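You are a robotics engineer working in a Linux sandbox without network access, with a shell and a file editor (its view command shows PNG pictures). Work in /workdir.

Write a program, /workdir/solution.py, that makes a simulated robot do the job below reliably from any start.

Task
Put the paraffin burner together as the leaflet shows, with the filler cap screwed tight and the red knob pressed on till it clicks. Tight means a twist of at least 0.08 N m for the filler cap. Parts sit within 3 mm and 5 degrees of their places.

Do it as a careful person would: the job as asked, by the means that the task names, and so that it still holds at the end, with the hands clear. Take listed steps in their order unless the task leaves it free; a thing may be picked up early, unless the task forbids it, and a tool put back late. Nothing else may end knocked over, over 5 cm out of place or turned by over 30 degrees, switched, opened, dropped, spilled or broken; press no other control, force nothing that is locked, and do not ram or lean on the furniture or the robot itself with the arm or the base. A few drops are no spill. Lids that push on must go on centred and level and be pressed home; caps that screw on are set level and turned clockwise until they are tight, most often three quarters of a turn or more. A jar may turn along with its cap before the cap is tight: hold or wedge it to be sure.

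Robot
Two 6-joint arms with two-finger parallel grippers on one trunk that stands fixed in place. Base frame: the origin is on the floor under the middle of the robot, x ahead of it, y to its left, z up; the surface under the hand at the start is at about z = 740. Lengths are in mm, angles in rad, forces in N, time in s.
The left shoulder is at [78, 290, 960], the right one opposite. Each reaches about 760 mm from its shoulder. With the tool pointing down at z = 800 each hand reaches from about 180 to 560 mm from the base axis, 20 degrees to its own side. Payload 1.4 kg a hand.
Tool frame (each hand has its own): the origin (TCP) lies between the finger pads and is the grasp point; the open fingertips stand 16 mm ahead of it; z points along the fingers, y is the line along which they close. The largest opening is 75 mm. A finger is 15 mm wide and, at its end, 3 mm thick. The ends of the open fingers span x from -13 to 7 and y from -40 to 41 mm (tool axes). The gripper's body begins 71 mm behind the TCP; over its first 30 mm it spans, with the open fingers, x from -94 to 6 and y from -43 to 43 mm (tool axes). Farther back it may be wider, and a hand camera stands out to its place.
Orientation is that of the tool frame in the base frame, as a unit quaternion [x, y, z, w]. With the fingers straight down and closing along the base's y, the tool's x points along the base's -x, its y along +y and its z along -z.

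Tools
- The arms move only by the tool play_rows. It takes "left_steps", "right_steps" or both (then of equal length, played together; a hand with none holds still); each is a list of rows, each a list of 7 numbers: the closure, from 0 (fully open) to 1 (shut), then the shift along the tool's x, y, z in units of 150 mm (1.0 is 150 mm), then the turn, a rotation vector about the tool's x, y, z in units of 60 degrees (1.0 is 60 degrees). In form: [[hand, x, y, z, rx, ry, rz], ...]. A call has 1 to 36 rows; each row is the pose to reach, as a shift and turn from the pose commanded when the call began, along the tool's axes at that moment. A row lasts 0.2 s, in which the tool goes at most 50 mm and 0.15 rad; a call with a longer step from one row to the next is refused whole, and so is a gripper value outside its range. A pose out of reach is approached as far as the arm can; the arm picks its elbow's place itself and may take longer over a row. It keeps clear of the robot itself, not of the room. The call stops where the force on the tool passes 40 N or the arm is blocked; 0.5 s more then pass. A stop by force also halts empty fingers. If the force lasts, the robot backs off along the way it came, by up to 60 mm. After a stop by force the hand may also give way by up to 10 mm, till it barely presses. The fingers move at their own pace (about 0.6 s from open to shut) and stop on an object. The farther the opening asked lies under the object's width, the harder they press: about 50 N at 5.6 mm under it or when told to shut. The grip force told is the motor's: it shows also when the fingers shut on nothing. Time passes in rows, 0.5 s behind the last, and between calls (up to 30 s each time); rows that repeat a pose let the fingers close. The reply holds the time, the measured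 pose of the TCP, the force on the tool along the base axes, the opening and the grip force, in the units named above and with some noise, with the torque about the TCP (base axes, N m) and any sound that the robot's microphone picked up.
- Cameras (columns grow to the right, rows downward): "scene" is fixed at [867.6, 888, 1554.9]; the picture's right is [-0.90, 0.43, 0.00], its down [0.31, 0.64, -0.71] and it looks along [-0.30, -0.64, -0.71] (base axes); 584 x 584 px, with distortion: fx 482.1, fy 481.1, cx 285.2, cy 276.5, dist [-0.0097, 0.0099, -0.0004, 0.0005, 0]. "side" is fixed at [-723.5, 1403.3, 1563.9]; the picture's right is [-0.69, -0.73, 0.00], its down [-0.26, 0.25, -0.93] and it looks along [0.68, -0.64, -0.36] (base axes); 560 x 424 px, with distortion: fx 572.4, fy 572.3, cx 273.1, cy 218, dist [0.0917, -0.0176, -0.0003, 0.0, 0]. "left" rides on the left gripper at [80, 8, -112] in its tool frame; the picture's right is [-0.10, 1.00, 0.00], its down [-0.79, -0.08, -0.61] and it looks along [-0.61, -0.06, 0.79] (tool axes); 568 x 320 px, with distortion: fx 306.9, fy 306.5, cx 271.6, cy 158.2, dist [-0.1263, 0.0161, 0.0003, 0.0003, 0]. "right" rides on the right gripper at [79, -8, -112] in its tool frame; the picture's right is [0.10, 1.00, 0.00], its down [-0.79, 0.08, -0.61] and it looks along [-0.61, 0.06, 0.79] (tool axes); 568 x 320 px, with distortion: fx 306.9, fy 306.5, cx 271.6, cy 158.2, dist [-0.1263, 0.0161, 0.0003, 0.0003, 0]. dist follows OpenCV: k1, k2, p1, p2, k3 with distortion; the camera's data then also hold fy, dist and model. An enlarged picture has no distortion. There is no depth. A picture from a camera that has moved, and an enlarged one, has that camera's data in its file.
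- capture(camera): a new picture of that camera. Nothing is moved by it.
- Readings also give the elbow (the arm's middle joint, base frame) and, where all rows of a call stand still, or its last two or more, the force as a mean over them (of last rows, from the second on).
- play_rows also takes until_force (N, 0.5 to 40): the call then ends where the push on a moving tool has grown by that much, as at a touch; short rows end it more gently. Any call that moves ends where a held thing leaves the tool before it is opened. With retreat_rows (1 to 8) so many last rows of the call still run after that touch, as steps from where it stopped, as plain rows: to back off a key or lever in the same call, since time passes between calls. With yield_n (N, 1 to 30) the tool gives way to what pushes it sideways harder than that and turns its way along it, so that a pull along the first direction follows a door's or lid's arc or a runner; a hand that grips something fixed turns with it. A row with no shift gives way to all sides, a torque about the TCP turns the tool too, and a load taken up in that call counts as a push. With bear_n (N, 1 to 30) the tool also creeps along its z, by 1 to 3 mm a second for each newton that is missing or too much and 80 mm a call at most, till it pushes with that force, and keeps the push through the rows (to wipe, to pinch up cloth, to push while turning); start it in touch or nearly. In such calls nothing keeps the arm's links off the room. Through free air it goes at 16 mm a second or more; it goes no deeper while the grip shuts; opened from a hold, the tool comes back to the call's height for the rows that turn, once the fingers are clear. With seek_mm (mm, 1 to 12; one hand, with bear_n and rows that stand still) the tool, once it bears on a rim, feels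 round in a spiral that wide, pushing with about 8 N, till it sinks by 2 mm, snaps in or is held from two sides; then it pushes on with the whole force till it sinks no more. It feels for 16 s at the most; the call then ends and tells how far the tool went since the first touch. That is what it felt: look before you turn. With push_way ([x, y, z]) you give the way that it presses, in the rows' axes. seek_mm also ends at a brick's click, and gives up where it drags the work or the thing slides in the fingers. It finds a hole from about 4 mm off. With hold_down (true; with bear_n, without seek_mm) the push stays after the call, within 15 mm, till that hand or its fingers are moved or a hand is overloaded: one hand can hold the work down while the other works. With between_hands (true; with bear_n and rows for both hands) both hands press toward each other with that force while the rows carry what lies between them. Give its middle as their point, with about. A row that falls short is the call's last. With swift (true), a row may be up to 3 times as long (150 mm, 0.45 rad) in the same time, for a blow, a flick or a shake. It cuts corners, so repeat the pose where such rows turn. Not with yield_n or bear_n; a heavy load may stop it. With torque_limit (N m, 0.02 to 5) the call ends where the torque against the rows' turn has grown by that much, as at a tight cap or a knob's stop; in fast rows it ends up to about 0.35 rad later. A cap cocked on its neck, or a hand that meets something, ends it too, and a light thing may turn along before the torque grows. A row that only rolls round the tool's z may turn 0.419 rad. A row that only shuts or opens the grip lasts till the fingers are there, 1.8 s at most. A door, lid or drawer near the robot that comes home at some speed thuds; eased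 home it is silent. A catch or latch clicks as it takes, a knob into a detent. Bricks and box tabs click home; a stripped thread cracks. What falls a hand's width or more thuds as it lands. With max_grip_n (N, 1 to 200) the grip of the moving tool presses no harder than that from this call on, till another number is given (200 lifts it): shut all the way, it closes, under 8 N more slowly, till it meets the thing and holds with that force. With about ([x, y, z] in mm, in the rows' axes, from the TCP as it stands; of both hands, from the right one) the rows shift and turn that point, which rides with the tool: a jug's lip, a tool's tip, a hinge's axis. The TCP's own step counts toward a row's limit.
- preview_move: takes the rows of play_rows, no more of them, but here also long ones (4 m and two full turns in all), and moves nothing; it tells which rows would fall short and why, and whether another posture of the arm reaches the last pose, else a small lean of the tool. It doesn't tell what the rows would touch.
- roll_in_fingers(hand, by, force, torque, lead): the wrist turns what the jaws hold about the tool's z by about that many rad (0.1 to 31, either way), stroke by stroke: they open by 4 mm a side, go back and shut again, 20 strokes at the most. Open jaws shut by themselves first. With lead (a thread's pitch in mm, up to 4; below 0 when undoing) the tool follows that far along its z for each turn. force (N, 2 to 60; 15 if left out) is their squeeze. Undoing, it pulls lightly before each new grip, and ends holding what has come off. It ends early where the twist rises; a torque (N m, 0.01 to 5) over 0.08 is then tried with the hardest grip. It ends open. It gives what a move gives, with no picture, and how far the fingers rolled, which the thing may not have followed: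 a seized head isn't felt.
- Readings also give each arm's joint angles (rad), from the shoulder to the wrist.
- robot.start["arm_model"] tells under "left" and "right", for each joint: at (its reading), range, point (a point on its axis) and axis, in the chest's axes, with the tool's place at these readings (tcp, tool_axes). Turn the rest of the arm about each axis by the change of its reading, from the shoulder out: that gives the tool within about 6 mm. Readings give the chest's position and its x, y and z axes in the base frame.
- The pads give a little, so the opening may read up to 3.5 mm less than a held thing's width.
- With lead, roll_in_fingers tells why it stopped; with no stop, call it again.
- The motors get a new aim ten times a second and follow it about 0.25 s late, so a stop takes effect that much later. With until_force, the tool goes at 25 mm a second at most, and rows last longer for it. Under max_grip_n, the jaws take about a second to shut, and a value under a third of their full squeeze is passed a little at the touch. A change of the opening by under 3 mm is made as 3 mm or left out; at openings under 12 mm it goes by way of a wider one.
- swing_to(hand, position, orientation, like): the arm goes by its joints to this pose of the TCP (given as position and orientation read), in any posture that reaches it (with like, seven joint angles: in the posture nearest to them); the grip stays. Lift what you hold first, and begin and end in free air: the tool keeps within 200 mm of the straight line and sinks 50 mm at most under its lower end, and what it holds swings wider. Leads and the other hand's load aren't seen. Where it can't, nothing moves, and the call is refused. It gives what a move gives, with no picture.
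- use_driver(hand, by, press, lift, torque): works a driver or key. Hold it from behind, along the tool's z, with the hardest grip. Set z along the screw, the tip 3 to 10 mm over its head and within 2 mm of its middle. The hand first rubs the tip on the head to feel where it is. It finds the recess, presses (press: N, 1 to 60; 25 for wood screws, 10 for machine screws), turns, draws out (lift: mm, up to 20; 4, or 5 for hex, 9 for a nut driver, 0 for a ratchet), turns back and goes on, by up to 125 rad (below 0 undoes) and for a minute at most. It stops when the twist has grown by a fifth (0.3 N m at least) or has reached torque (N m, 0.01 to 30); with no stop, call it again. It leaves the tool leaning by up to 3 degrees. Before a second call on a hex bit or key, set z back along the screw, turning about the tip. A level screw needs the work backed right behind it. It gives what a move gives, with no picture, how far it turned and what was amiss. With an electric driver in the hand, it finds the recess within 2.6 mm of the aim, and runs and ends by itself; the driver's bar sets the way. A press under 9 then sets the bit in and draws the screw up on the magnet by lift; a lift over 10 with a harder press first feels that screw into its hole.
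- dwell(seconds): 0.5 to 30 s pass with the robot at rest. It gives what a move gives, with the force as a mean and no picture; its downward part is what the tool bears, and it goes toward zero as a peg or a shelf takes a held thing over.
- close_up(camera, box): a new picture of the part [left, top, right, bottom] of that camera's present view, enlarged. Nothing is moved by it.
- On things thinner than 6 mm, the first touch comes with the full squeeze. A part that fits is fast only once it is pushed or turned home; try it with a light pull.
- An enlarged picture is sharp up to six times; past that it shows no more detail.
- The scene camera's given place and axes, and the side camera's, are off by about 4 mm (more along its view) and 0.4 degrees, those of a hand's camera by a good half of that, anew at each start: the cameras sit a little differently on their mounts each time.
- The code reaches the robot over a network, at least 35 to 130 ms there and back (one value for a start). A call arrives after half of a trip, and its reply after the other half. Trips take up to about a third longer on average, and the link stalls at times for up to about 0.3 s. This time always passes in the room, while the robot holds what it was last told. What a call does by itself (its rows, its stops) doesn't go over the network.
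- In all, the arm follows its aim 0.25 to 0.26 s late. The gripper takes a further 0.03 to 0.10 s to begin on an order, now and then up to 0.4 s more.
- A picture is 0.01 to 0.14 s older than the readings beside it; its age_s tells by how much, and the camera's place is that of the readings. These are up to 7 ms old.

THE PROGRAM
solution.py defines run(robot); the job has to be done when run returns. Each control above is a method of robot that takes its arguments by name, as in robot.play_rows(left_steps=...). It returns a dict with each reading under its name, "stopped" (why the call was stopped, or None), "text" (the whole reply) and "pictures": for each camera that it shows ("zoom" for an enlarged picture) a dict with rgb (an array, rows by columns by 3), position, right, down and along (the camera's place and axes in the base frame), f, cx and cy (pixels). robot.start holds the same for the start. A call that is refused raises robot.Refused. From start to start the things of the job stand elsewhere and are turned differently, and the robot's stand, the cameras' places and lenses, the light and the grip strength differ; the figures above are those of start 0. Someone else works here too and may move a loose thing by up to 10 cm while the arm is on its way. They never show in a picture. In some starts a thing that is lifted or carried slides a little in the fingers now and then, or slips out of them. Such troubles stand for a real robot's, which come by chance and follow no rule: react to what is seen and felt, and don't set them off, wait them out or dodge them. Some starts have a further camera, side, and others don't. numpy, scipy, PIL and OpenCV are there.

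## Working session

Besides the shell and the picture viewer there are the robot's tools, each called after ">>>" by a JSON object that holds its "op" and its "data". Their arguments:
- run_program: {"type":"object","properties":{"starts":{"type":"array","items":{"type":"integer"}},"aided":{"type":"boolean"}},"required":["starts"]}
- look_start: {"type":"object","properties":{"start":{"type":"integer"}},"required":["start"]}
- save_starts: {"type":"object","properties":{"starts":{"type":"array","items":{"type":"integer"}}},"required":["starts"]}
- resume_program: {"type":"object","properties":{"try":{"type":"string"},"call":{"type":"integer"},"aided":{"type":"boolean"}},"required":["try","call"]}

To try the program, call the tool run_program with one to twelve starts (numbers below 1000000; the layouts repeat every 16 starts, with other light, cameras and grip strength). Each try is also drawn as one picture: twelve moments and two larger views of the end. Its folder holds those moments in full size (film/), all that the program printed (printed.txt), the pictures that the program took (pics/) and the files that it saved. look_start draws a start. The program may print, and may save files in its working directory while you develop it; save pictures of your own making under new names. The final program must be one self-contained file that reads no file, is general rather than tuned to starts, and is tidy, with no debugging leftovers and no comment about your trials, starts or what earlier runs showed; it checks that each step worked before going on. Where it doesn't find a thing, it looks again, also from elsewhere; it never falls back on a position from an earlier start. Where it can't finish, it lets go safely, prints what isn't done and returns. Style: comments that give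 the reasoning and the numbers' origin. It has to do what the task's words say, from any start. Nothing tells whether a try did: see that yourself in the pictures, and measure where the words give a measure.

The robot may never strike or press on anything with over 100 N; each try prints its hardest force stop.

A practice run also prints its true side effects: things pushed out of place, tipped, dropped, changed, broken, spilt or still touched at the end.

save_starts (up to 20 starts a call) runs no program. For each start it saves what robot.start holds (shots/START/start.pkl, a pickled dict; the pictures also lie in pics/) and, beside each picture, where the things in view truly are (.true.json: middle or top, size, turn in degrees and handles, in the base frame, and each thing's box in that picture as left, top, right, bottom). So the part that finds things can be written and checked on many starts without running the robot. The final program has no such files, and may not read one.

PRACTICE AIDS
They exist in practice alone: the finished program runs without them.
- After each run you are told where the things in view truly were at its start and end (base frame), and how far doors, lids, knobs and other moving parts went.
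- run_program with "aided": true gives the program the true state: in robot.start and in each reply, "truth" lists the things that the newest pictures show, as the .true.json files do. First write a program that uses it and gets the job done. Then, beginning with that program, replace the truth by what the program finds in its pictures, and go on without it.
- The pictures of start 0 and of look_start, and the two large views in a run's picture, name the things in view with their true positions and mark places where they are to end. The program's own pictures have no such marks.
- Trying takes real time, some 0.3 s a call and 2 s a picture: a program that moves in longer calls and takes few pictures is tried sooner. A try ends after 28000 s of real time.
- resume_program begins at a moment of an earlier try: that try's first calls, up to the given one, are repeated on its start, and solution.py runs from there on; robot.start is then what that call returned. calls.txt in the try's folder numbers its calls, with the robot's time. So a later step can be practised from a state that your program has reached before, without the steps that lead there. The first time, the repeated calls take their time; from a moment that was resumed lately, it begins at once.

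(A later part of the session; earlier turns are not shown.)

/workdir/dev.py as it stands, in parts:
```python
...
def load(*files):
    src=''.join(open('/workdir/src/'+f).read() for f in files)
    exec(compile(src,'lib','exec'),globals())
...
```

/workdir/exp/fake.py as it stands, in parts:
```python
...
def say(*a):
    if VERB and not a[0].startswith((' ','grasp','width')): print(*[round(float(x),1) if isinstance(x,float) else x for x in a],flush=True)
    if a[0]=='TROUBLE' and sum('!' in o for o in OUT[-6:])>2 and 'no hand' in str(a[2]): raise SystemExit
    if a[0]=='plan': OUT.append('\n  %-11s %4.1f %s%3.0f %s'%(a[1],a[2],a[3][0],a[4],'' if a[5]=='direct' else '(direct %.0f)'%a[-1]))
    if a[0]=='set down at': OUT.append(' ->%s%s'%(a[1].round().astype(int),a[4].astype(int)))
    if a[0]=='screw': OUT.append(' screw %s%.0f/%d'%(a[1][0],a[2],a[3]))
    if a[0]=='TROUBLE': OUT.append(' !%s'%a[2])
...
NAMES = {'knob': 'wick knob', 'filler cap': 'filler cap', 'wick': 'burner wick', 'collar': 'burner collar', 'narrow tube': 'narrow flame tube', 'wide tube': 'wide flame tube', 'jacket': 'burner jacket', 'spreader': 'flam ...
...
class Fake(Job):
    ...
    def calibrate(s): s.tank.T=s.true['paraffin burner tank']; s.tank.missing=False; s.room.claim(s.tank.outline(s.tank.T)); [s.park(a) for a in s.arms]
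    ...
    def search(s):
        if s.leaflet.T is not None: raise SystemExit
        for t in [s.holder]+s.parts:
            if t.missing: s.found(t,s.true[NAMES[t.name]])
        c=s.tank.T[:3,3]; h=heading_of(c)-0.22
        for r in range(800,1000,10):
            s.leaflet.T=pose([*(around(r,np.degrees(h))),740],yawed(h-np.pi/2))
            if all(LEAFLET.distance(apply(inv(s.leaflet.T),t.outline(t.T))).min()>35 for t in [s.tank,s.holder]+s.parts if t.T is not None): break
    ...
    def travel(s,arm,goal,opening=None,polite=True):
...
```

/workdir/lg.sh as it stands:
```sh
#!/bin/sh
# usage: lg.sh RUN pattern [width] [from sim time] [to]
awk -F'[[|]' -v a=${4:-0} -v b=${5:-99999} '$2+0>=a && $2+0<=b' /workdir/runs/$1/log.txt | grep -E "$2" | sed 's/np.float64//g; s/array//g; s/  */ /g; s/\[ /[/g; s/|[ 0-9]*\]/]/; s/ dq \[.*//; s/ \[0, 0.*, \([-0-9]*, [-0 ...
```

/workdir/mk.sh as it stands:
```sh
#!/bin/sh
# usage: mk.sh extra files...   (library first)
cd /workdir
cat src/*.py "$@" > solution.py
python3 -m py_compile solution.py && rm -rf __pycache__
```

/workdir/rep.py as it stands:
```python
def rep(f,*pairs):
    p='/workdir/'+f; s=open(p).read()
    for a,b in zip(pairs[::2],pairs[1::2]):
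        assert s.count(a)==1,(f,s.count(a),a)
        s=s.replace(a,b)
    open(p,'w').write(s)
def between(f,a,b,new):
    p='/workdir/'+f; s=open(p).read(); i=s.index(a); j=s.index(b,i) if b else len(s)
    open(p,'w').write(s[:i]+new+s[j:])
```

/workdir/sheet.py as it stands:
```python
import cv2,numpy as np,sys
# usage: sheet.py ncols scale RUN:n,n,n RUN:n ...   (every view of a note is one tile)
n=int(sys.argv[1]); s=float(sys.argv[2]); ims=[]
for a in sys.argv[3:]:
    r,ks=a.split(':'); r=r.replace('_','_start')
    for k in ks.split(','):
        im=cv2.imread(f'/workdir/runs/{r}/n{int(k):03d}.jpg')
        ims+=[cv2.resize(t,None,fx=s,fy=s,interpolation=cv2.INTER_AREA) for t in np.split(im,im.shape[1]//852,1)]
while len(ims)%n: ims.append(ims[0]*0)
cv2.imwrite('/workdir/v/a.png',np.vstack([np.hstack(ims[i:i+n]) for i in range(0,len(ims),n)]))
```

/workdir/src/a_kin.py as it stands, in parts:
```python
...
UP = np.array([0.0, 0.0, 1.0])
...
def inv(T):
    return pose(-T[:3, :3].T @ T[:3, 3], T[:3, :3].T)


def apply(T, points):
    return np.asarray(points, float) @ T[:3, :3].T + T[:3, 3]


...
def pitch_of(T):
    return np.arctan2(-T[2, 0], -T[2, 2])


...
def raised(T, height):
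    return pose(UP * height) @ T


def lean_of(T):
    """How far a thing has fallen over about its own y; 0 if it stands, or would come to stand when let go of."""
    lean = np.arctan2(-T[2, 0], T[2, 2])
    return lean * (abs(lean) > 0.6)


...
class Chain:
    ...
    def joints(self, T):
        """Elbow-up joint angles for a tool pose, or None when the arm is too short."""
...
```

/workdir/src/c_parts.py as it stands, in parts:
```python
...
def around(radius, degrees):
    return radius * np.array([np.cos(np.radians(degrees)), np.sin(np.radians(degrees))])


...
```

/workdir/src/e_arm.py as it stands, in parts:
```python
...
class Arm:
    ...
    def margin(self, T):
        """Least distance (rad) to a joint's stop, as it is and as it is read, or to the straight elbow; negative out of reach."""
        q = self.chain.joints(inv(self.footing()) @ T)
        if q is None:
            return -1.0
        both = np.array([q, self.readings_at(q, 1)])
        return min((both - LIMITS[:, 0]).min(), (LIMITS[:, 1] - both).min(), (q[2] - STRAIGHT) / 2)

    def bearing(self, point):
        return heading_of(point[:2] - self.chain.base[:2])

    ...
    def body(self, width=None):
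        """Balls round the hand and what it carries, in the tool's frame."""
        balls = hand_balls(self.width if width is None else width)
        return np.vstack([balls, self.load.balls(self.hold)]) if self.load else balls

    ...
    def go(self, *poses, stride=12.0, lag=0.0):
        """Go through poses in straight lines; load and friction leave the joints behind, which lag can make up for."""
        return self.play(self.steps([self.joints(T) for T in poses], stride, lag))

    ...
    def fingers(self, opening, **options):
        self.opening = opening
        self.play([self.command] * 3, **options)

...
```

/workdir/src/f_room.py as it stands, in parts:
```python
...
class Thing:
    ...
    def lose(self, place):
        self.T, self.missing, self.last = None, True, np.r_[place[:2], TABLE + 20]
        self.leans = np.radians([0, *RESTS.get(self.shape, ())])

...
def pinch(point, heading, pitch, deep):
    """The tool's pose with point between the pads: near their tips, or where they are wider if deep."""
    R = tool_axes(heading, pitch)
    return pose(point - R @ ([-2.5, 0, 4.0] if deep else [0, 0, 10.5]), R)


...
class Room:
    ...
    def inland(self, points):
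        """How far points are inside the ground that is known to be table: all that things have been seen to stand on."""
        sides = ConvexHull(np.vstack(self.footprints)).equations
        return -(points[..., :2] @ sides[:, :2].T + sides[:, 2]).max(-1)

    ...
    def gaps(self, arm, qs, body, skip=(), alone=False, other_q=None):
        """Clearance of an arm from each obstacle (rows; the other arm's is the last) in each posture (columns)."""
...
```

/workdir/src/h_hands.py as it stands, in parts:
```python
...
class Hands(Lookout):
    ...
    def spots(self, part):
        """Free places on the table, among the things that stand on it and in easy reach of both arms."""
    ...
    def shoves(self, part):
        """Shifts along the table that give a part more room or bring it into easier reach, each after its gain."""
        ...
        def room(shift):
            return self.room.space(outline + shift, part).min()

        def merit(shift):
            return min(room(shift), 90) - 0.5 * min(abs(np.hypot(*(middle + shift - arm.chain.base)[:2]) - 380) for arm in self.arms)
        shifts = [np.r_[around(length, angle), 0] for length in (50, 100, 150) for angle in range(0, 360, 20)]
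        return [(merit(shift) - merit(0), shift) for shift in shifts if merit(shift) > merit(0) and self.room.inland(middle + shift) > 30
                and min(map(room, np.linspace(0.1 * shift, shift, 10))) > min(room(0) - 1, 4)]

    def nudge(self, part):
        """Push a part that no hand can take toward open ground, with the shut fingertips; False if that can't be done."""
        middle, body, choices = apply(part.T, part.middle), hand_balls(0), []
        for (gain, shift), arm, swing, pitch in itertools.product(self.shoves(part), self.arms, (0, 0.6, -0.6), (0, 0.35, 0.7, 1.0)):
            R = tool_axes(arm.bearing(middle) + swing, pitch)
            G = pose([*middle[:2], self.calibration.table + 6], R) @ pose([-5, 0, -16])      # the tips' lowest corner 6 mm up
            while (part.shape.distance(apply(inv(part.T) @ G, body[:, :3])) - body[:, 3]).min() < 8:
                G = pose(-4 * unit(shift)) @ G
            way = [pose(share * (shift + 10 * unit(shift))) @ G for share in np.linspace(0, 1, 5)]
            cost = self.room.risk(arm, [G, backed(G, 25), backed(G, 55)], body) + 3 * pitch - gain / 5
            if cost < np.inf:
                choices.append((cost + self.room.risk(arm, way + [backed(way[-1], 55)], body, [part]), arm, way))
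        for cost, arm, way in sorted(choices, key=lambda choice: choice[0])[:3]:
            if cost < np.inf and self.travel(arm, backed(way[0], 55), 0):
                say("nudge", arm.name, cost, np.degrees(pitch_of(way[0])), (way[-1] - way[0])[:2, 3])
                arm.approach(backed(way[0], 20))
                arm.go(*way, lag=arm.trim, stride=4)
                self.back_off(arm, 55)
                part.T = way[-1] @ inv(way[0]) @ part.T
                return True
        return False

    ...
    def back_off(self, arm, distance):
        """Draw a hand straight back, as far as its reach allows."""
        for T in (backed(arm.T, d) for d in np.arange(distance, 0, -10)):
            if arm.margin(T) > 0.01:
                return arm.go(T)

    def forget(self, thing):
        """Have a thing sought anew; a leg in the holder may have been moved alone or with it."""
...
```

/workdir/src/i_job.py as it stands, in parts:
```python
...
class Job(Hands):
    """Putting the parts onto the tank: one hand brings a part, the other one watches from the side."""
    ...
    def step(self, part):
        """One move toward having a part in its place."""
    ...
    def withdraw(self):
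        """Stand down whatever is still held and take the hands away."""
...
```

```bash
cd /workdir && python3 - <<'EOF'
from rep import *
rep('src/h_hands.py',
'''        def merit(shift):
            return min(room(shift), 90) - 0.5 * min(abs(np.hypot(*(middle + shift - arm.chain.base)[:2]) - 380) for arm in self.arms)
        shifts = [np.r_[around(length, angle), 0] for length in (50, 100, 150) for angle in range(0, 360, 20)]
        return [(merit(shift) - merit(0), shift) for shift in shifts if merit(shift) > merit(0) and self.room.inland(middle + shift) > 30
                and min(map(room, np.linspace(0.1 * shift, shift, 10))) > min(room(0) - 1, 4)]
''',
'''        def merit(shift):
            # The hand needs no more than 90 mm of room, and reaches best at about 380 mm from its base.
            stretch = min(abs(np.hypot(*(middle + shift - arm.chain.base)[:2]) - 380) for arm in self.arms)
            return min(room(shift), 90) - 0.5 * stretch
        shifts = [np.r_[around(length, angle), 0] for length in (50, 100, 150) for angle in range(0, 360, 20)]
        gains = [(merit(shift) - merit(0), shift) for shift in shifts if self.room.inland(middle + shift) > 30]
        return [(gain, shift) for gain, shift in gains
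                if gain > 0 and min(map(room, np.linspace(0.1 * shift, shift, 10))) > min(room(0) - 1, 4)]
''',
'''        for (gain, shift), arm, swing, pitch in itertools.product(self.shoves(part), self.arms, (0, 0.6, -0.6), (0, 0.35, 0.7, 1.0)):
''',
'''        swings, pitches = (0, 0.6, -0.6), (0, 0.35, 0.7, 1.0)
        for (gain, shift), arm, swing, pitch in itertools.product(self.shoves(part), self.arms, swings, pitches):
''')
EOF
cat > exp/e15.py <<'EOF'

# practice only: exercise find_in_holder and nudge
def run(robot):
    job = Job(robot)
    job.calibrate()
    job.search()
    def tr(part): return [(t['centre'], t['tilt']) for t in robot.capture(camera='scene').get('truth', []) if t['name'] == NAMES[part.name]][:3]
    leg = job.legs[0]
    def recover(part, want):
        troubles = 0
        for _ in range(10):
            if troubles > 6 or want(): break
            try:
                job.step(part)
                say('STEP', [a.load and a.load.name for a in job.arms], tr(part))
            except Trouble as e:
                say('TROUBLE', part.name, e, tr(part)); troubles += e.weight
        say('RESULT', part.name, want(), tr(part))
    # 1. a leg drops back into the holder
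    job.step(leg)
    arm = [a for a in job.arms if a.load][0]
    say('TAKEN', tr(leg))
    T = arm.T
    arm.go(raised(T, -32), lag=arm.lag, stride=4)
    arm.fingers(leg.ajar); arm.load = None; leg.lose(arm.T[:3, 3]); job.back_off(arm, 55)
    say('DROPPED BACK', tr(leg))
    recover(leg, lambda: any(a.load for a in job.arms))
    # 2. lay it on the table, push it, find it again
    for arm in job.arms:
        if arm.load:
            leg.fallen = True; spots = job.spots(leg); leg.fallen = False
            for S in spots[::-1]:
                G = pinch(S[:3, 3] + UP * 125, arm.bearing(S[:3, 3]), pitch_of(inv(arm.hold)) + .5, False)
                if arm.margin(G) > .03 and job.room.gaps(arm, [arm.joints(G)], arm.body(), alone=True).min() > 8 and job.travel(arm, G): break
            arm.fingers(leg.opening); arm.load = None; leg.lose(arm.T[:3, 3]); robot.dwell(seconds=3)
            say('DROPPED', tr(leg))
            for a in job.arms: job.back_off(a, job.calibration.table + 200 - a.T[2, 3])
            job.search()
    for part in [leg] + sorted(job.parts[:8], key=lambda p: -max([g for g, _ in job.shoves(p)] + [0]) if p.T is not None else 1)[:3]:
        if part.T is None: say('NOT FOUND', part.name); continue
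        say('===== nudge', part.name, apply(part.T, part.middle), tr(part))
        try:
            ok = job.nudge(part)
            say('NUDGED', ok, apply(part.T, part.middle), tr(part))
            job.forget(part)
            for a in job.arms: job.back_off(a, job.calibration.table + 200 - a.T[2, 3])
            job.search()
            say('FOUND', None if part.T is None else (apply(part.T, part.middle), np.degrees(lean_of(part.T))), tr(part))
        except Trouble as e:
            say('TROUBLE', e)
    job.withdraw()
EOF
./mk.sh exp/dbg.py exp/e15.py; (OMP_NUM_THREADS=1 timeout 560 python3 exp/fake.py 0,4 > /tmp/f1.txt 2>&1 &  OMP_NUM_THREADS=1 timeout 560 python3 exp/fake.py 5,9 > /tmp/f2.txt 2>&1; wait); cat /tmp/f1.txt /tmp/f2.txt
```

```text
== layout 0 done cpu 69 s, robot 1234 s  |knob 3.6 l 0 |filler cap 5.3 l 10 screw l0/25 |wick 2.9 l 20 |collar 5.7 l 20 |narrow tube 6.5 l 60 |wide tube 1.4 l 20 |jacket 11.0 r 68 |spreader 9.1 l 28 |leg 3.4 l 44 NOFACE NOFACE NOFACE |leg 4.5 l 52 NOFACE NOFACE NOFACE |leg 6.3 r 60 |pot stand 7.2 l 20
== layout 4 done cpu 63 s, robot 1244 s  |knob 3.4 l 0 |filler cap 5.8 l 10 screw l10/23 |wick 1.8 l 0 |collar 10.4 l 44 |narrow tube 0.9 l 10 |wide tube 1.7 l 20 |jacket 6.1 r 52 |spreader 6.5 l 10 |leg 3.6 r 44 |leg 6.0 l 60 |leg 2.8 r 36 |pot stand 6.3 l 10
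== layout 5 done cpu 89 s, robot 1454 s  |knob 4.7 l 20 |filler cap 7.5 l 28 screw l36/8 |wick 4.4 l 44 |collar 20.4 r 52 (direct inf) ->[410 0][ 0 51 0] |collar 5.8 l 20 |narrow tube 1.7 l 20 |wide tube 2.0 l 28 |jacket 29.6 r 74 (direct inf) ->[380 150][ 0 73 0] |jacket 3.3 l 28 |spreader 8.9 l 28 |leg 6.4 l 60 |leg 7.8 r 68 |leg 9.0 r 20 (direct inf) ->[350 60][ 0 20 0] |leg 1.0 l 10 |pot stand 8.5 l 28
== layout 9 done cpu 79 s, robot 1325 s  |knob 5.1 l 20 |filler cap 5.4 l 10 screw l0/25 |wick 2.3 l 20 |collar 28.7 r 58 (direct inf) ->[380 210][ 0 57 0] |collar 5.7 l 20 |narrow tube 1.3 l 20 |wide tube 2.0 l 28 |jacket 12.9 r 52 (direct 13) ->[380 90][ 0 51 0] |jacket 3.2 l 28 |spreader 9.0 l 28 |leg 2.9 l 36 |leg 3.3 l 44 |leg 4.4 l 52 |pot stand 6.5 l 20
```

>>> {"op": "run_program", "data": {"starts": [2,7,11], "aided": true}}

```text
start 2: the program ran to its end; ended at 915 s after 283 calls; force stops 0; side effects: none; picture: runs/030_start2/film.png
truly, at the start (base frame, mm): paraffin burner tank middle [503.0, 260.0, 791.0], turned -82.0 degrees; burner wick middle [517.0, -58.0, 762.0], turned 91.0 degrees; burner collar middle [280.0, -25.0, 758.0], turned 19.0 degrees; narrow flame tube middle [621.0, -186.0, 773.0], turned -85.0 degrees; wide flame tube middle [317.0, 357.0, 780.0], turned -165.0 degrees; burner jacket middle [269.0, 243.0, 780.0], turned -6.0 degrees; flame spreader middle [335.0, 139.0, 754.0], turned -174.0 degrees; burner leg middle [454.0, -82.0, 819.0], turned -90.0 degrees; burner leg middle [454.0, -132.0, 819.0], turned -90.0 degrees; burner leg middle [455.0, -182.0, 819.0], turned -90.0 degrees; pot stand middle [405.0, 540.0, 753.0], turned 174.0 degrees; filler cap middle [521.0, 52.0, 749.0],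 turned -94.0 degrees; wick knob middle [341.0, 234.0, 749.0], turned -79.0 degrees; leg holder middle [454.0, -132.0, 756.0], turned -90.0 degrees
truly, at the end (base frame, mm): paraffin burner tank middle [503.0, 260.0, 791.0], turned -81.0 degrees; burner wick middle [533.0, -108.0, 762.0], turned 90.0 degrees; burner collar middle [280.0, -25.0, 758.0], turned 19.0 degrees; narrow flame tube middle [621.0, -186.0, 773.0], turned -85.0 degrees; wide flame tube middle [317.0, 357.0, 780.0], turned -165.0 degrees; burner jacket middle [269.0, 243.0, 780.0], turned -6.0 degrees; flame spreader middle [335.0, 139.0, 754.0], turned -174.0 degrees; burner leg middle [454.0, -81.0, 819.0], turned -126.0 degrees; burner leg middle [454.0, -131.0, 819.0], turned -90.0 degrees; burner leg middle [455.0, -181.0, 819.0], turned -90.0 degrees; pot stand middle [405.0, 540.0, 753.0], turned 174.0 degrees; filler cap middle [450.0, 111.0, 749.0], turned -91.0 degrees; wick knob middle [337.0, 214.0, 749.0], turned -84.0 degrees; leg holder middle [454.0, -131.0, 756.0], turned -90.0 degrees

start 7: the program ran to its end; ended at 855 s after 266 calls; force stops 0; side effects: none; picture: runs/030_start7/film.png
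truly, at the start (base frame, mm): paraffin burner tank middle [571.0, 139.0, 791.0], turned -3.0 degrees; burner wick middle [667.0, -34.0, 762.0], turned 138.0 degrees; burner collar middle [573.0, -77.0, 758.0], turned 69.0 degrees; narrow flame tube middle [628.0, -198.0, 773.0], turned -48.0 degrees; wide flame tube middle [553.0, 301.0, 780.0], turned 158.0 degrees; burner jacket middle [424.0, -386.0, 780.0], turned -134.0 degrees; flame spreader middle [444.0, -78.0, 754.0], turned 30.0 degrees; burner leg middle [457.0, -176.0, 819.0], turned -112.0 degrees; burner leg middle [438.0, -222.0, 819.0], turned -112.0 degrees; burner leg middle [420.0, -269.0, 819.0], turned -112.0 degrees; pot stand middle [482.0, 492.0, 753.0], turned -137.0 degrees; filler cap middle [406.0, 11.0, 749.0], turned -140.0 degrees; wick knob middle [442.0, 277.0, 749.0], turned -11.0 degrees; leg holder middle [438.0, -222.0, 756.0], turned -112.0 degrees
truly, at the end (base frame, mm): paraffin burner tank middle [571.0, 139.0, 791.0], turned -3.0 degrees; burner wick middle [667.0, -34.0, 762.0], turned 138.0 degrees; burner collar middle [573.0, -77.0, 758.0], turned 69.0 degrees; narrow flame tube middle [589.0, -204.0, 755.0], turned -82.0 degrees; wide flame tube middle [466.0, 218.0, 780.0], turned 166.0 degrees; burner jacket middle [424.0, -386.0, 780.0], turned -134.0 degrees; flame spreader middle [444.0, -78.0, 754.0], turned 30.0 degrees; burner leg middle [456.0, -174.0, 819.0], turned -111.0 degrees; burner leg middle [438.0, -220.0, 819.0], turned -111.0 degrees; burner leg middle [420.0, -267.0, 819.0], turned -111.0 degrees; pot stand middle [482.0, 492.0, 753.0], turned -137.0 degrees; filler cap middle [406.0, 11.0, 749.0], turned -140.0 degrees; wick knob middle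 [442.0, 277.0, 749.0], turned -11.0 degrees; leg holder middle [438.0, -220.0, 756.0], turned -111.0 degrees

start 11: the program ran to its end; ended at 1919 s after 495 calls; force stops 0; side effects: none; picture: runs/030_start11/film.png
truly, at the start (base frame, mm): paraffin burner tank middle [525.0, 197.0, 791.0], turned 113.0 degrees; burner wick middle [603.0, -13.0, 762.0], turned -132.0 degrees; burner collar middle [248.0, 289.0, 758.0], turned -56.0 degrees; narrow flame tube middle [527.0, -229.0, 773.0], turned -132.0 degrees; wide flame tube middle [644.0, 530.0, 780.0], turned -61.0 degrees; burner jacket middle [554.0, -157.0, 780.0], turned -85.0 degrees; flame spreader middle [363.0, -83.0, 754.0], turned 19.0 degrees; burner leg middle [457.0, -49.0, 819.0], turned -91.0 degrees; burner leg middle [456.0, -99.0, 819.0], turned -91.0 degrees; burner leg middle [455.0, -149.0, 819.0], turned -91.0 degrees; pot stand middle [367.0, 573.0, 753.0], turned 162.0 degrees; filler cap middle [533.0, 356.0, 749.0], turned -96.0 degrees; wick knob middle [354.0, 260.0, 749.0], turned 100.0 degrees
truly, at the end (base frame, mm): paraffin burner tank middle [525.0, 197.0, 791.0], turned 113.0 degrees; burner wick middle [611.0, 19.0, 762.0], turned -140.0 degrees; burner collar middle [254.0, 361.0, 758.0], turned -40.0 degrees; narrow flame tube middle [527.0, -229.0, 773.0], turned -132.0 degrees; wide flame tube middle [644.0, 530.0, 780.0], turned -61.0 degrees; burner jacket middle [554.0, -157.0, 780.0], turned -85.0 degrees; flame spreader middle [363.0, -83.0, 754.0], turned 19.0 degrees; burner leg middle [317.0, 126.0, 746.0], turned -117.0 degrees; burner leg middle [456.0, -98.0, 819.0], turned -91.0 degrees; burner leg middle [455.0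, -148.0, 819.0], turned -91.0 degrees; pot stand middle [367.0, 573.0, 753.0], turned 162.0 degrees; filler cap middle [450.0, 397.0, 749.0], turned -114.0 degrees; wick knob middle [354.0, 260.0, 749.0], turned 100.0 degrees; leg holder middle [456.0, -98.0, 756.0], turned -91.0 degrees
```

```bash
cd /workdir && for s in 2 7 11; do echo == $s; ./lg.sh 030_start$s "TAKEN|DROPPED|STEP|TROUBLE|RESULT|nudge|NUDGED|FOUND|REPLY" 230; done
```

```text
== 2
[316] TAKEN [([455.0, -80.0, 874.0], 0), ([454.0, -131.0, 819.0], 0), ([455.0, -181.0, 819.0], 0)]
[322] DROPPED BACK [([455.0, -82.0, 819.0], 0), ([454.0, -132.0, 819.0], 0), ([455.0, -182.0, 819.0], 0)]
[407] STEP ['leg', None] [([453.0, -80.0, 875.0], 1), ([454.0, -131.0, 819.0], 0), ([455.0, -181.0, 819.0], 0)]
[407] RESULT leg True [([453.0, -80.0, 875.0], 1), ([454.0, -131.0, 819.0], 0), ([455.0, -181.0, 819.0], 0)]
[408] DROPPED [([454.0, -81.0, 819.0], 0), ([454.0, -131.0, 819.0], 0), ([455.0, -181.0, 819.0], 0)]
[462] ===== nudge leg [452.04 -82.41 818.96] [([454.0, -81.0, 819.0], 0), ([454.0, -131.0, 819.0], 0), ([455.0, -181.0, 819.0], 0)]
[479] nudge right 17.49 40.11 [-45.96 -38.57]
[489] NUDGED True [406.08 -120.98 818.96] [([454.0, -81.0, 819.0], 0), ([454.0, -131.0, 819.0], 0), ([455.0, -181.0, 819.0], 0)]
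[584] FOUND (([452.61, -181.51, 818.96]), (-0.0)) [([454.0, -81.0, 819.0], 0), ([454.0, -131.0, 819.0], 0), ([455.0, -181.0, 819.0], 0)]
[584] ===== nudge knob [339.07 233.42 749.46] [([341.0, 234.0, 749.0], 0)]
[592] nudge left -0.51 0.0 [80. -138.56]
[608] NUDGED True [419.07 94.85 749.46] [([337.0, 214.0, 749.0], 0)]
[687] FOUND (([335.8 , 212.66, 749.46]), (-0.0)) [([337.0, 214.0, 749.0], 0)]
[687] ===== nudge wick [520.74 -62.26 761.96] [([517.0, -58.0, 762.0], 0)]
[700] nudge left 2.79 40.11 [30. -51.96]
[711] NUDGED True [550.74 -114.22 761.96] [([533.0, -108.0, 762.0], 0)]
[797] FOUND (([530.17, -108.18, 761.96]), (-0.0)) [([533.0, -108.0, 762.0], 0)]
[797] ===== nudge filler cap [521.86 49.83 749.06] [([521.0, 52.0, 749.0], 0)]
[816] nudge left -0.91 40.11 [-110. 0.]
[829] NUDGED True [411.86 49.83 749.06] [([450.0, 111.0, 749.0], 0)]
[908] FOUND (([450.02, 109.5 , 749.06]), (-0.0)) [([450.0, 111.0, 749.0], 0)]
== 7
[299] TAKEN [([456.0, -174.0, 872.0], 1), ([438.0, -221.0, 819.0], 0), ([420.0, -268.0, 819.0], 0)]
[305] DROPPED BACK [([456.0, -175.0, 819.0], 0), ([438.0, -221.0, 819.0], 0), ([420.0, -268.0, 819.0], 0)]
[385] STEP ['leg', None] [([455.0, -172.0, 868.0], 1), ([438.0, -220.0, 819.0], 0), ([420.0, -267.0, 819.0], 0)]
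[385] RESULT leg True [([455.0, -172.0, 868.0], 1), ([438.0, -220.0, 819.0], 0), ([420.0, -267.0, 819.0], 0)]
[386] DROPPED [([456.0, -174.0, 819.0], 0), ([438.0, -220.0, 819.0], 0), ([420.0, -267.0, 819.0], 0)]
[436] ===== nudge leg [456.43 -177.72 819.11] [([456.0, -174.0, 819.0], 0), ([438.0, -220.0, 819.0], 0), ([420.0, -267.0, 819.0], 0)]
[436] NUDGED False [456.43 -177.72 819.11] [([456.0, -174.0, 819.0], 0), ([438.0, -220.0, 819.0], 0), ([420.0, -267.0, 819.0], 0)]
[535] FOUND (([455.3 , -175.2 , 819.11]), (-0.0)) [([456.0, -174.0, 819.0], 0), ([438.0, -220.0, 819.0], 0), ([420.0, -267.0, 819.0], 0)]
[535] ===== nudge wide tube [554.66 299.27 780.31] [([553.0, 301.0, 780.0], 0)]
[546] nudge left 0.35 40.11 [-122.57 -102.85]
[562] NUDGED True [432.09 196.42 780.31] [([466.0, 218.0, 780.0], 0)]
[657] FOUND (([467.71, 217.42, 780.31]), (-0.0)) [([466.0, 218.0, 780.0], 0)]
[657] ===== nudge narrow tube [628.42 -204.55 773.11] [([628.0, -198.0, 773.0], 0)]
[669] nudge right 14.7 40.11 [-56.38 -20.52]
[680] NUDGED True [572.04 -225.07 773.11] [([589.0, -204.0, 755.0], 90)]
[764] FOUND (([588.01, -206.38, 754.94]), (90.2301197281104)) [([589.0, -204.0, 755.0], 90)]
[764] ===== nudge wick [668.33 -35.07 762.11] [([667.0, -34.0, 762.0], 0)]
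[764] NUDGED False [668.33 -35.07 762.11] [([667.0, -34.0, 762.0], 0)]
[844] FOUND (([668.1 , -35.37, 762.11]), (-0.0)) [([667.0, -34.0, 762.0], 0)]
== 11
[355] TAKEN [([455.0, -47.0, 872.0], 1), ([456.0, -98.0, 819.0], 0), ([455.0, -148.0, 819.0], 0)]
[360] DROPPED BACK [([457.0, -48.0, 819.0], 0), ([456.0, -98.0, 819.0], 0), ([455.0, -148.0, 819.0], 0)]
[444] STEP ['leg', None] [([456.0, -47.0, 871.0], 1), ([456.0, -98.0, 819.0], 0), ([455.0, -148.0, 819.0], 0)]
[444] RESULT leg True [([456.0, -47.0, 871.0], 1), ([456.0, -98.0, 819.0], 0), ([455.0, -148.0, 819.0], 0)]
[458] DROPPED [([317.0, 135.0, 747.0], 90), ([456.0, -98.0, 819.0], 0), ([455.0, -148.0, 819.0], 0)]
[706] ===== nudge leg [334. 128.09 746.96] [([317.0, 135.0, 747.0], 90), ([456.0, -98.0, 819.0], 0), ([455.0, -148.0, 819.0], 0)]
[716] nudge left 1.52 0.0 [45.96 -38.57]
[726] NUDGED True [379.96 89.52 746.96] [([317.0, 126.0, 746.0], 90), ([456.0, -98.0, 819.0], 0), ([455.0, -148.0, 819.0], 0)]
[1475] FOUND None [([317.0, 126.0, 746.0], 90), ([456.0, -98.0, 819.0], 0), ([455.0, -148.0, 819.0], 0)]
[1475] ===== nudge filler cap [541.54 355.93 749.03] [([533.0, 356.0, 749.0], 0)]
[1492] nudge left -9.27 20.05 [-103.37 37.62]
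[1504] NUDGED True [438.18 393.55 749.03] [([450.0, 397.0, 749.0], 0)]
[1675] FOUND (([458.2 , 397.83, 749.03]), (-0.0)) [([450.0, 397.0, 749.0], 0)]
[1675] ===== nudge collar [254.74 291. 757.93] [([248.0, 289.0, 758.0], 0)]
[1683] nudge left 2.62 0.0 [55. 95.26]
[1695] NUDGED True [309.74 386.27 757.93] [([254.0, 361.0, 758.0], 0)]
[1795] FOUND (([261.02, 362.92, 757.93]), (-0.0)) [([254.0, 361.0, 758.0], 0)]
[1795] ===== nudge wick [608.52 -18.22 761.93] [([603.0, -13.0, 762.0], 0)]
[1808] nudge right 7.32 40.11 [-10.42 59.09]
[1818] NUDGED True [598.1 40.87 761.93] [([611.0, 19.0, 762.0], 0)]
[1909] FOUND (([617.92, 15.39, 761.93]), (-0.0)) [([611.0, 19.0, 762.0], 0)]
```

```bash
cd /workdir && grep -n -E "guess|lies|ends|DROPPED|NUDGED|FOUND" runs/030_start11/log.txt | sed -n '12,75p' | cut -c1-220
```

```text
83:[  458| 424  138] DROPPED [([317.0, 135.0, 747.0], 90), ([456.0, -98.0, 819.0], 0), ([455.0, -148.0, 819.0], 0)]
85:[  516| 479  166] guess leg 0.32 [326.03 122.06] 90.0
86:[  549| 494  169] #39 lies leg 0.5 90.29 1.73 [0.1  0.08 0.24 0.5  0.08 0.47] [171, 179, 160, 161, 185, 180]
87:[  549| 494  169] guess leg 0.07 [188.03 215.06] -0.0
88:[  555| 499  171] #40 lies leg 0.87 90.04 3.4 [0.14 0.12 0.87 0.   0.84 0.09] [120, 47, 74, 0, 73, 45]
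89:[  555| 499  171] guess leg 0.06 [185.03 350.06] -0.0
90:[  566| 507  174] #41 lies leg 0.79 89.96 3.4 [0.09 0.1  0.79 0.08 0.79 0.07] [186, 45, 83, 100, 81, 124]
91:[  566| 507  174] guess leg 0.06 [263.03 170.06] 90.0
92:[  577| 514  176] #42 lies leg 0.46 90.32 0.75 [0.17 0.05 0.17 0.46 0.07 0.46] [129, 165, 161, 162, 168, 179]
93:[  595| 523  177] #43 ends leg [0.47 0.53 0.4 ] [0. 0.]
94:[  595| 524  177] #44 ends leg [0.46 0.5  0.15] [0. 0.]
95:[  595| 524  177] guess leg 0.06 [167.03 -60.94] -0.0
96:[  602| 530  180] #45 lies leg 0.8 90.05 3.4 [0.21 0.1  0.8  0.   0.35 0.1 ] [30, 41, 84, 0, 72, 49]
97:[  602| 530  180] guess leg 0.03 [182.03 125.06] 90.0
98:[  611| 538  182] #46 lies leg 0.82 89.96 3.4 [0.17 0.15 0.82 0.06 0.74 0.11] [90, 56, 83, 129, 88, 89]
100:[  652| 759  368] guess leg 0.33 [320. 126.] 90.0
101:[  689| 777  370] #48 lies leg 0.85 90.65 -0.23 [0.13 0.08 0.23 0.85 0.08 0.81] [172, 181, 163, 161, 180, 180]
102:[  706| 786  371] #49 ends leg [0.85 0.79 0.73] [0.79 0.  ]
103:[  706| 786  371] #50 ends leg [0.63 0.62 0.58] [0.79 0.  ]
107:[  726| 800  375] NUDGED True [379.96  89.52 746.96] [([317.0, 126.0, 746.0], 90), ([456.0, -98.0, 819.0], 0), ([455.0, -148.0, 819.0], 0)]
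109:[  772| 854  404] guess leg 0.28 [327.04 113.42] 90.0
110:[  806| 869  406] #52 lies leg 0.43 90.09 1.9 [0.11 0.09 0.17 0.43 0.09 0.38] [167, 180, 160, 161, 183, 181]
111:[  806| 869  406] guess leg 0.1 [174.04 239.42] -0.0
112:[  812| 875  409] #53 lies leg 0.81 90.08 3.4 [0.   0.15 0.81 0.07 0.81 0.14] [0, 47, 78, 64, 78, 43]
113:[  812| 875  409] guess leg 0.05 [180.04 305.42] -0.0
114:[  819| 881  412] #54 lies leg 0.81 90.01 3.4 [0.16 0.1  0.8  0.13 0.81 0.07] [184, 118, 84, 66, 80, 125]
115:[  819| 881  412] guess leg 0.05 [183.04 125.42] 90.0
116:[  833| 890  415] #55 lies leg 0.83 89.7 3.4 [0.08 0.09 0.83 0.07 0.76 0.09] [136, 54, 81, 132, 87, 82]
117:[  833| 890  415] guess leg 0.04 [174.04 269.42] 90.0
118:[  842| 899  419] #56 lies leg 0.54 90.41 3.4 [0.21 0.15 0.5  0.1  0.54 0.09] [122, 50, 184, 89, 158, 110]
119:[  842| 899  419] guess leg 0.04 [186.04 140.42] -0.0
120:[  846| 903  421] #57 lies leg 0.93 89.9 3.4 [0.07 0.08 0.81 0.08 0.93 0.14] [137, 71, 83, 146, 68, 61]
121:[  846| 903  421] guess leg 0.02 [183.04 188.42] 90.0
122:[  857| 911  424] #58 lies leg 0.31 90.33 3.4 [0.12 0.07 0.31 0.07 0.25 0.07] [138, 145, 160, 149, 180, 144]
124:[  902|1124  614] guess leg 0.29 [320. 117.] 90.0
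125:[  938|1141  616] #60 lies leg 0.55 91.42 1.79 [0.1  0.07 0.19 0.36 0.08 0.55] [145, 179, 160, 163, 181, 181]
126:[  938|1141  616] guess leg 0.07 [179. 321.] 90.0
127:[  949|1149  619] #61 lies leg 0.92 90.02 3.4 [0.1  0.08 0.82 0.09 0.92 0.06] [186, 127, 78, 119, 68, 113]
128:[  949|1149  619] guess leg 0.06 [182. 132.] 90.0
129:[  961|1158  622] #62 lies leg 0.83 90.45 3.4 [0.17 0.1  0.83 0.08 0.76 0.14] [103, 66, 80, 122, 88, 72]
130:[  961|1158  622] guess leg 0.05 [173. 240.] -0.0
131:[  970|1164  624] #63 lies leg 0.81 90.02 3.4 [0.   0.13 0.81 0.05 0.78 0.15] [0, 44, 78, 59, 81, 52]
132:[  970|1164  624] guess leg 0.05 [ 551. -468.] 90.0
133:[  978|1170  627] #64 lies leg 0.51 89.95 0.76 [0.   0.47 0.   0.51 0.06 0.46] [0, 181, 0, 162, 165, 181]
134:[  994|1181  629] #65 ends leg [0.51 0.47 0.39] [0. 0.]
135:[  994|1181  629] #66 ends leg [0.46 0.44 0.35] [0. 0.]
136:[  994|1181  629] guess leg 0.04 [329. 891.] 90.0
137:[ 1006|1190  632] #67 lies leg 0.47 90.61 3.24 [0.08 0.47 0.07 0.45 0.07 0.47] [156, 170, 180, 168, 163, 169]
138:[ 1006|1190  632] guess leg 0.04 [182.  60.] 90.0
139:[ 1024|1200  634] #68 lies leg 0.81 90.43 3.4 [0.22 0.11 0.81 0.06 0.37 0.09] [85, 74, 81, 93, 182, 48]
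141:[ 1103|1521  917] guess leg 0.28 [320. 117.] 90.0
142:[ 1139|1539  920] #70 lies leg 0.4 90.64 2.07 [0.11 0.08 0.23 0.4  0.05 0.37] [168, 180, 160, 161, 181, 181]
143:[ 1139|1539  920] guess leg 0.09 [ 590. -468.] 90.0
144:[ 1146|1545  922] #71 lies leg 0.49 90.08 1.4 [0.05 0.46 0.   0.49 0.07 0.47] [124, 180, 0, 163, 168, 179]
145:[ 1166|1557  924] #72 ends leg [0.49 0.48 0.42] [0. 0.]
146:[ 1166|1557  924] #73 ends leg [0.46 0.43 0.4 ] [0. 0.]
147:[ 1166|1557  925] guess leg 0.08 [125. 696.] 90.0
148:[ 1179|1565  927] #74 lies leg 0.48 0.0 1.28 [0.48 0.08 0.39 0.06 0.44 0.09] [132, 180, 180, 180, 160, 161]
149:[ 1198|1577  928] #75 ends leg [0.48 0.   0.06] [0.]
150:[ 1198|1577  928] guess leg 0.06 [173. 270.] 90.0
151:[ 1211|1587  932] #76 lies leg 0.55 90.37 3.4 [0.27 0.19 0.29 0.18 0.55 0.12] [133, 52, 182, 87, 162, 94]
152:[ 1211|1587  932] guess leg 0.06 [182. 144.] 90.0
153:[ 1226|1597  935] #77 lies leg 0.27 89.88 3.4 [0.08 0.05 0.25 0.07 0.27 0.09] [141, 160, 163, 161, 180, 181]
154:[ 1226|1597  935] guess leg 0.05 [1055. -195.] 90.0
```

```bash
cd /workdir && python3 sheet.py 2 0.9 030_11:39,48,52,60,70,42
```

```text
(no output)
```

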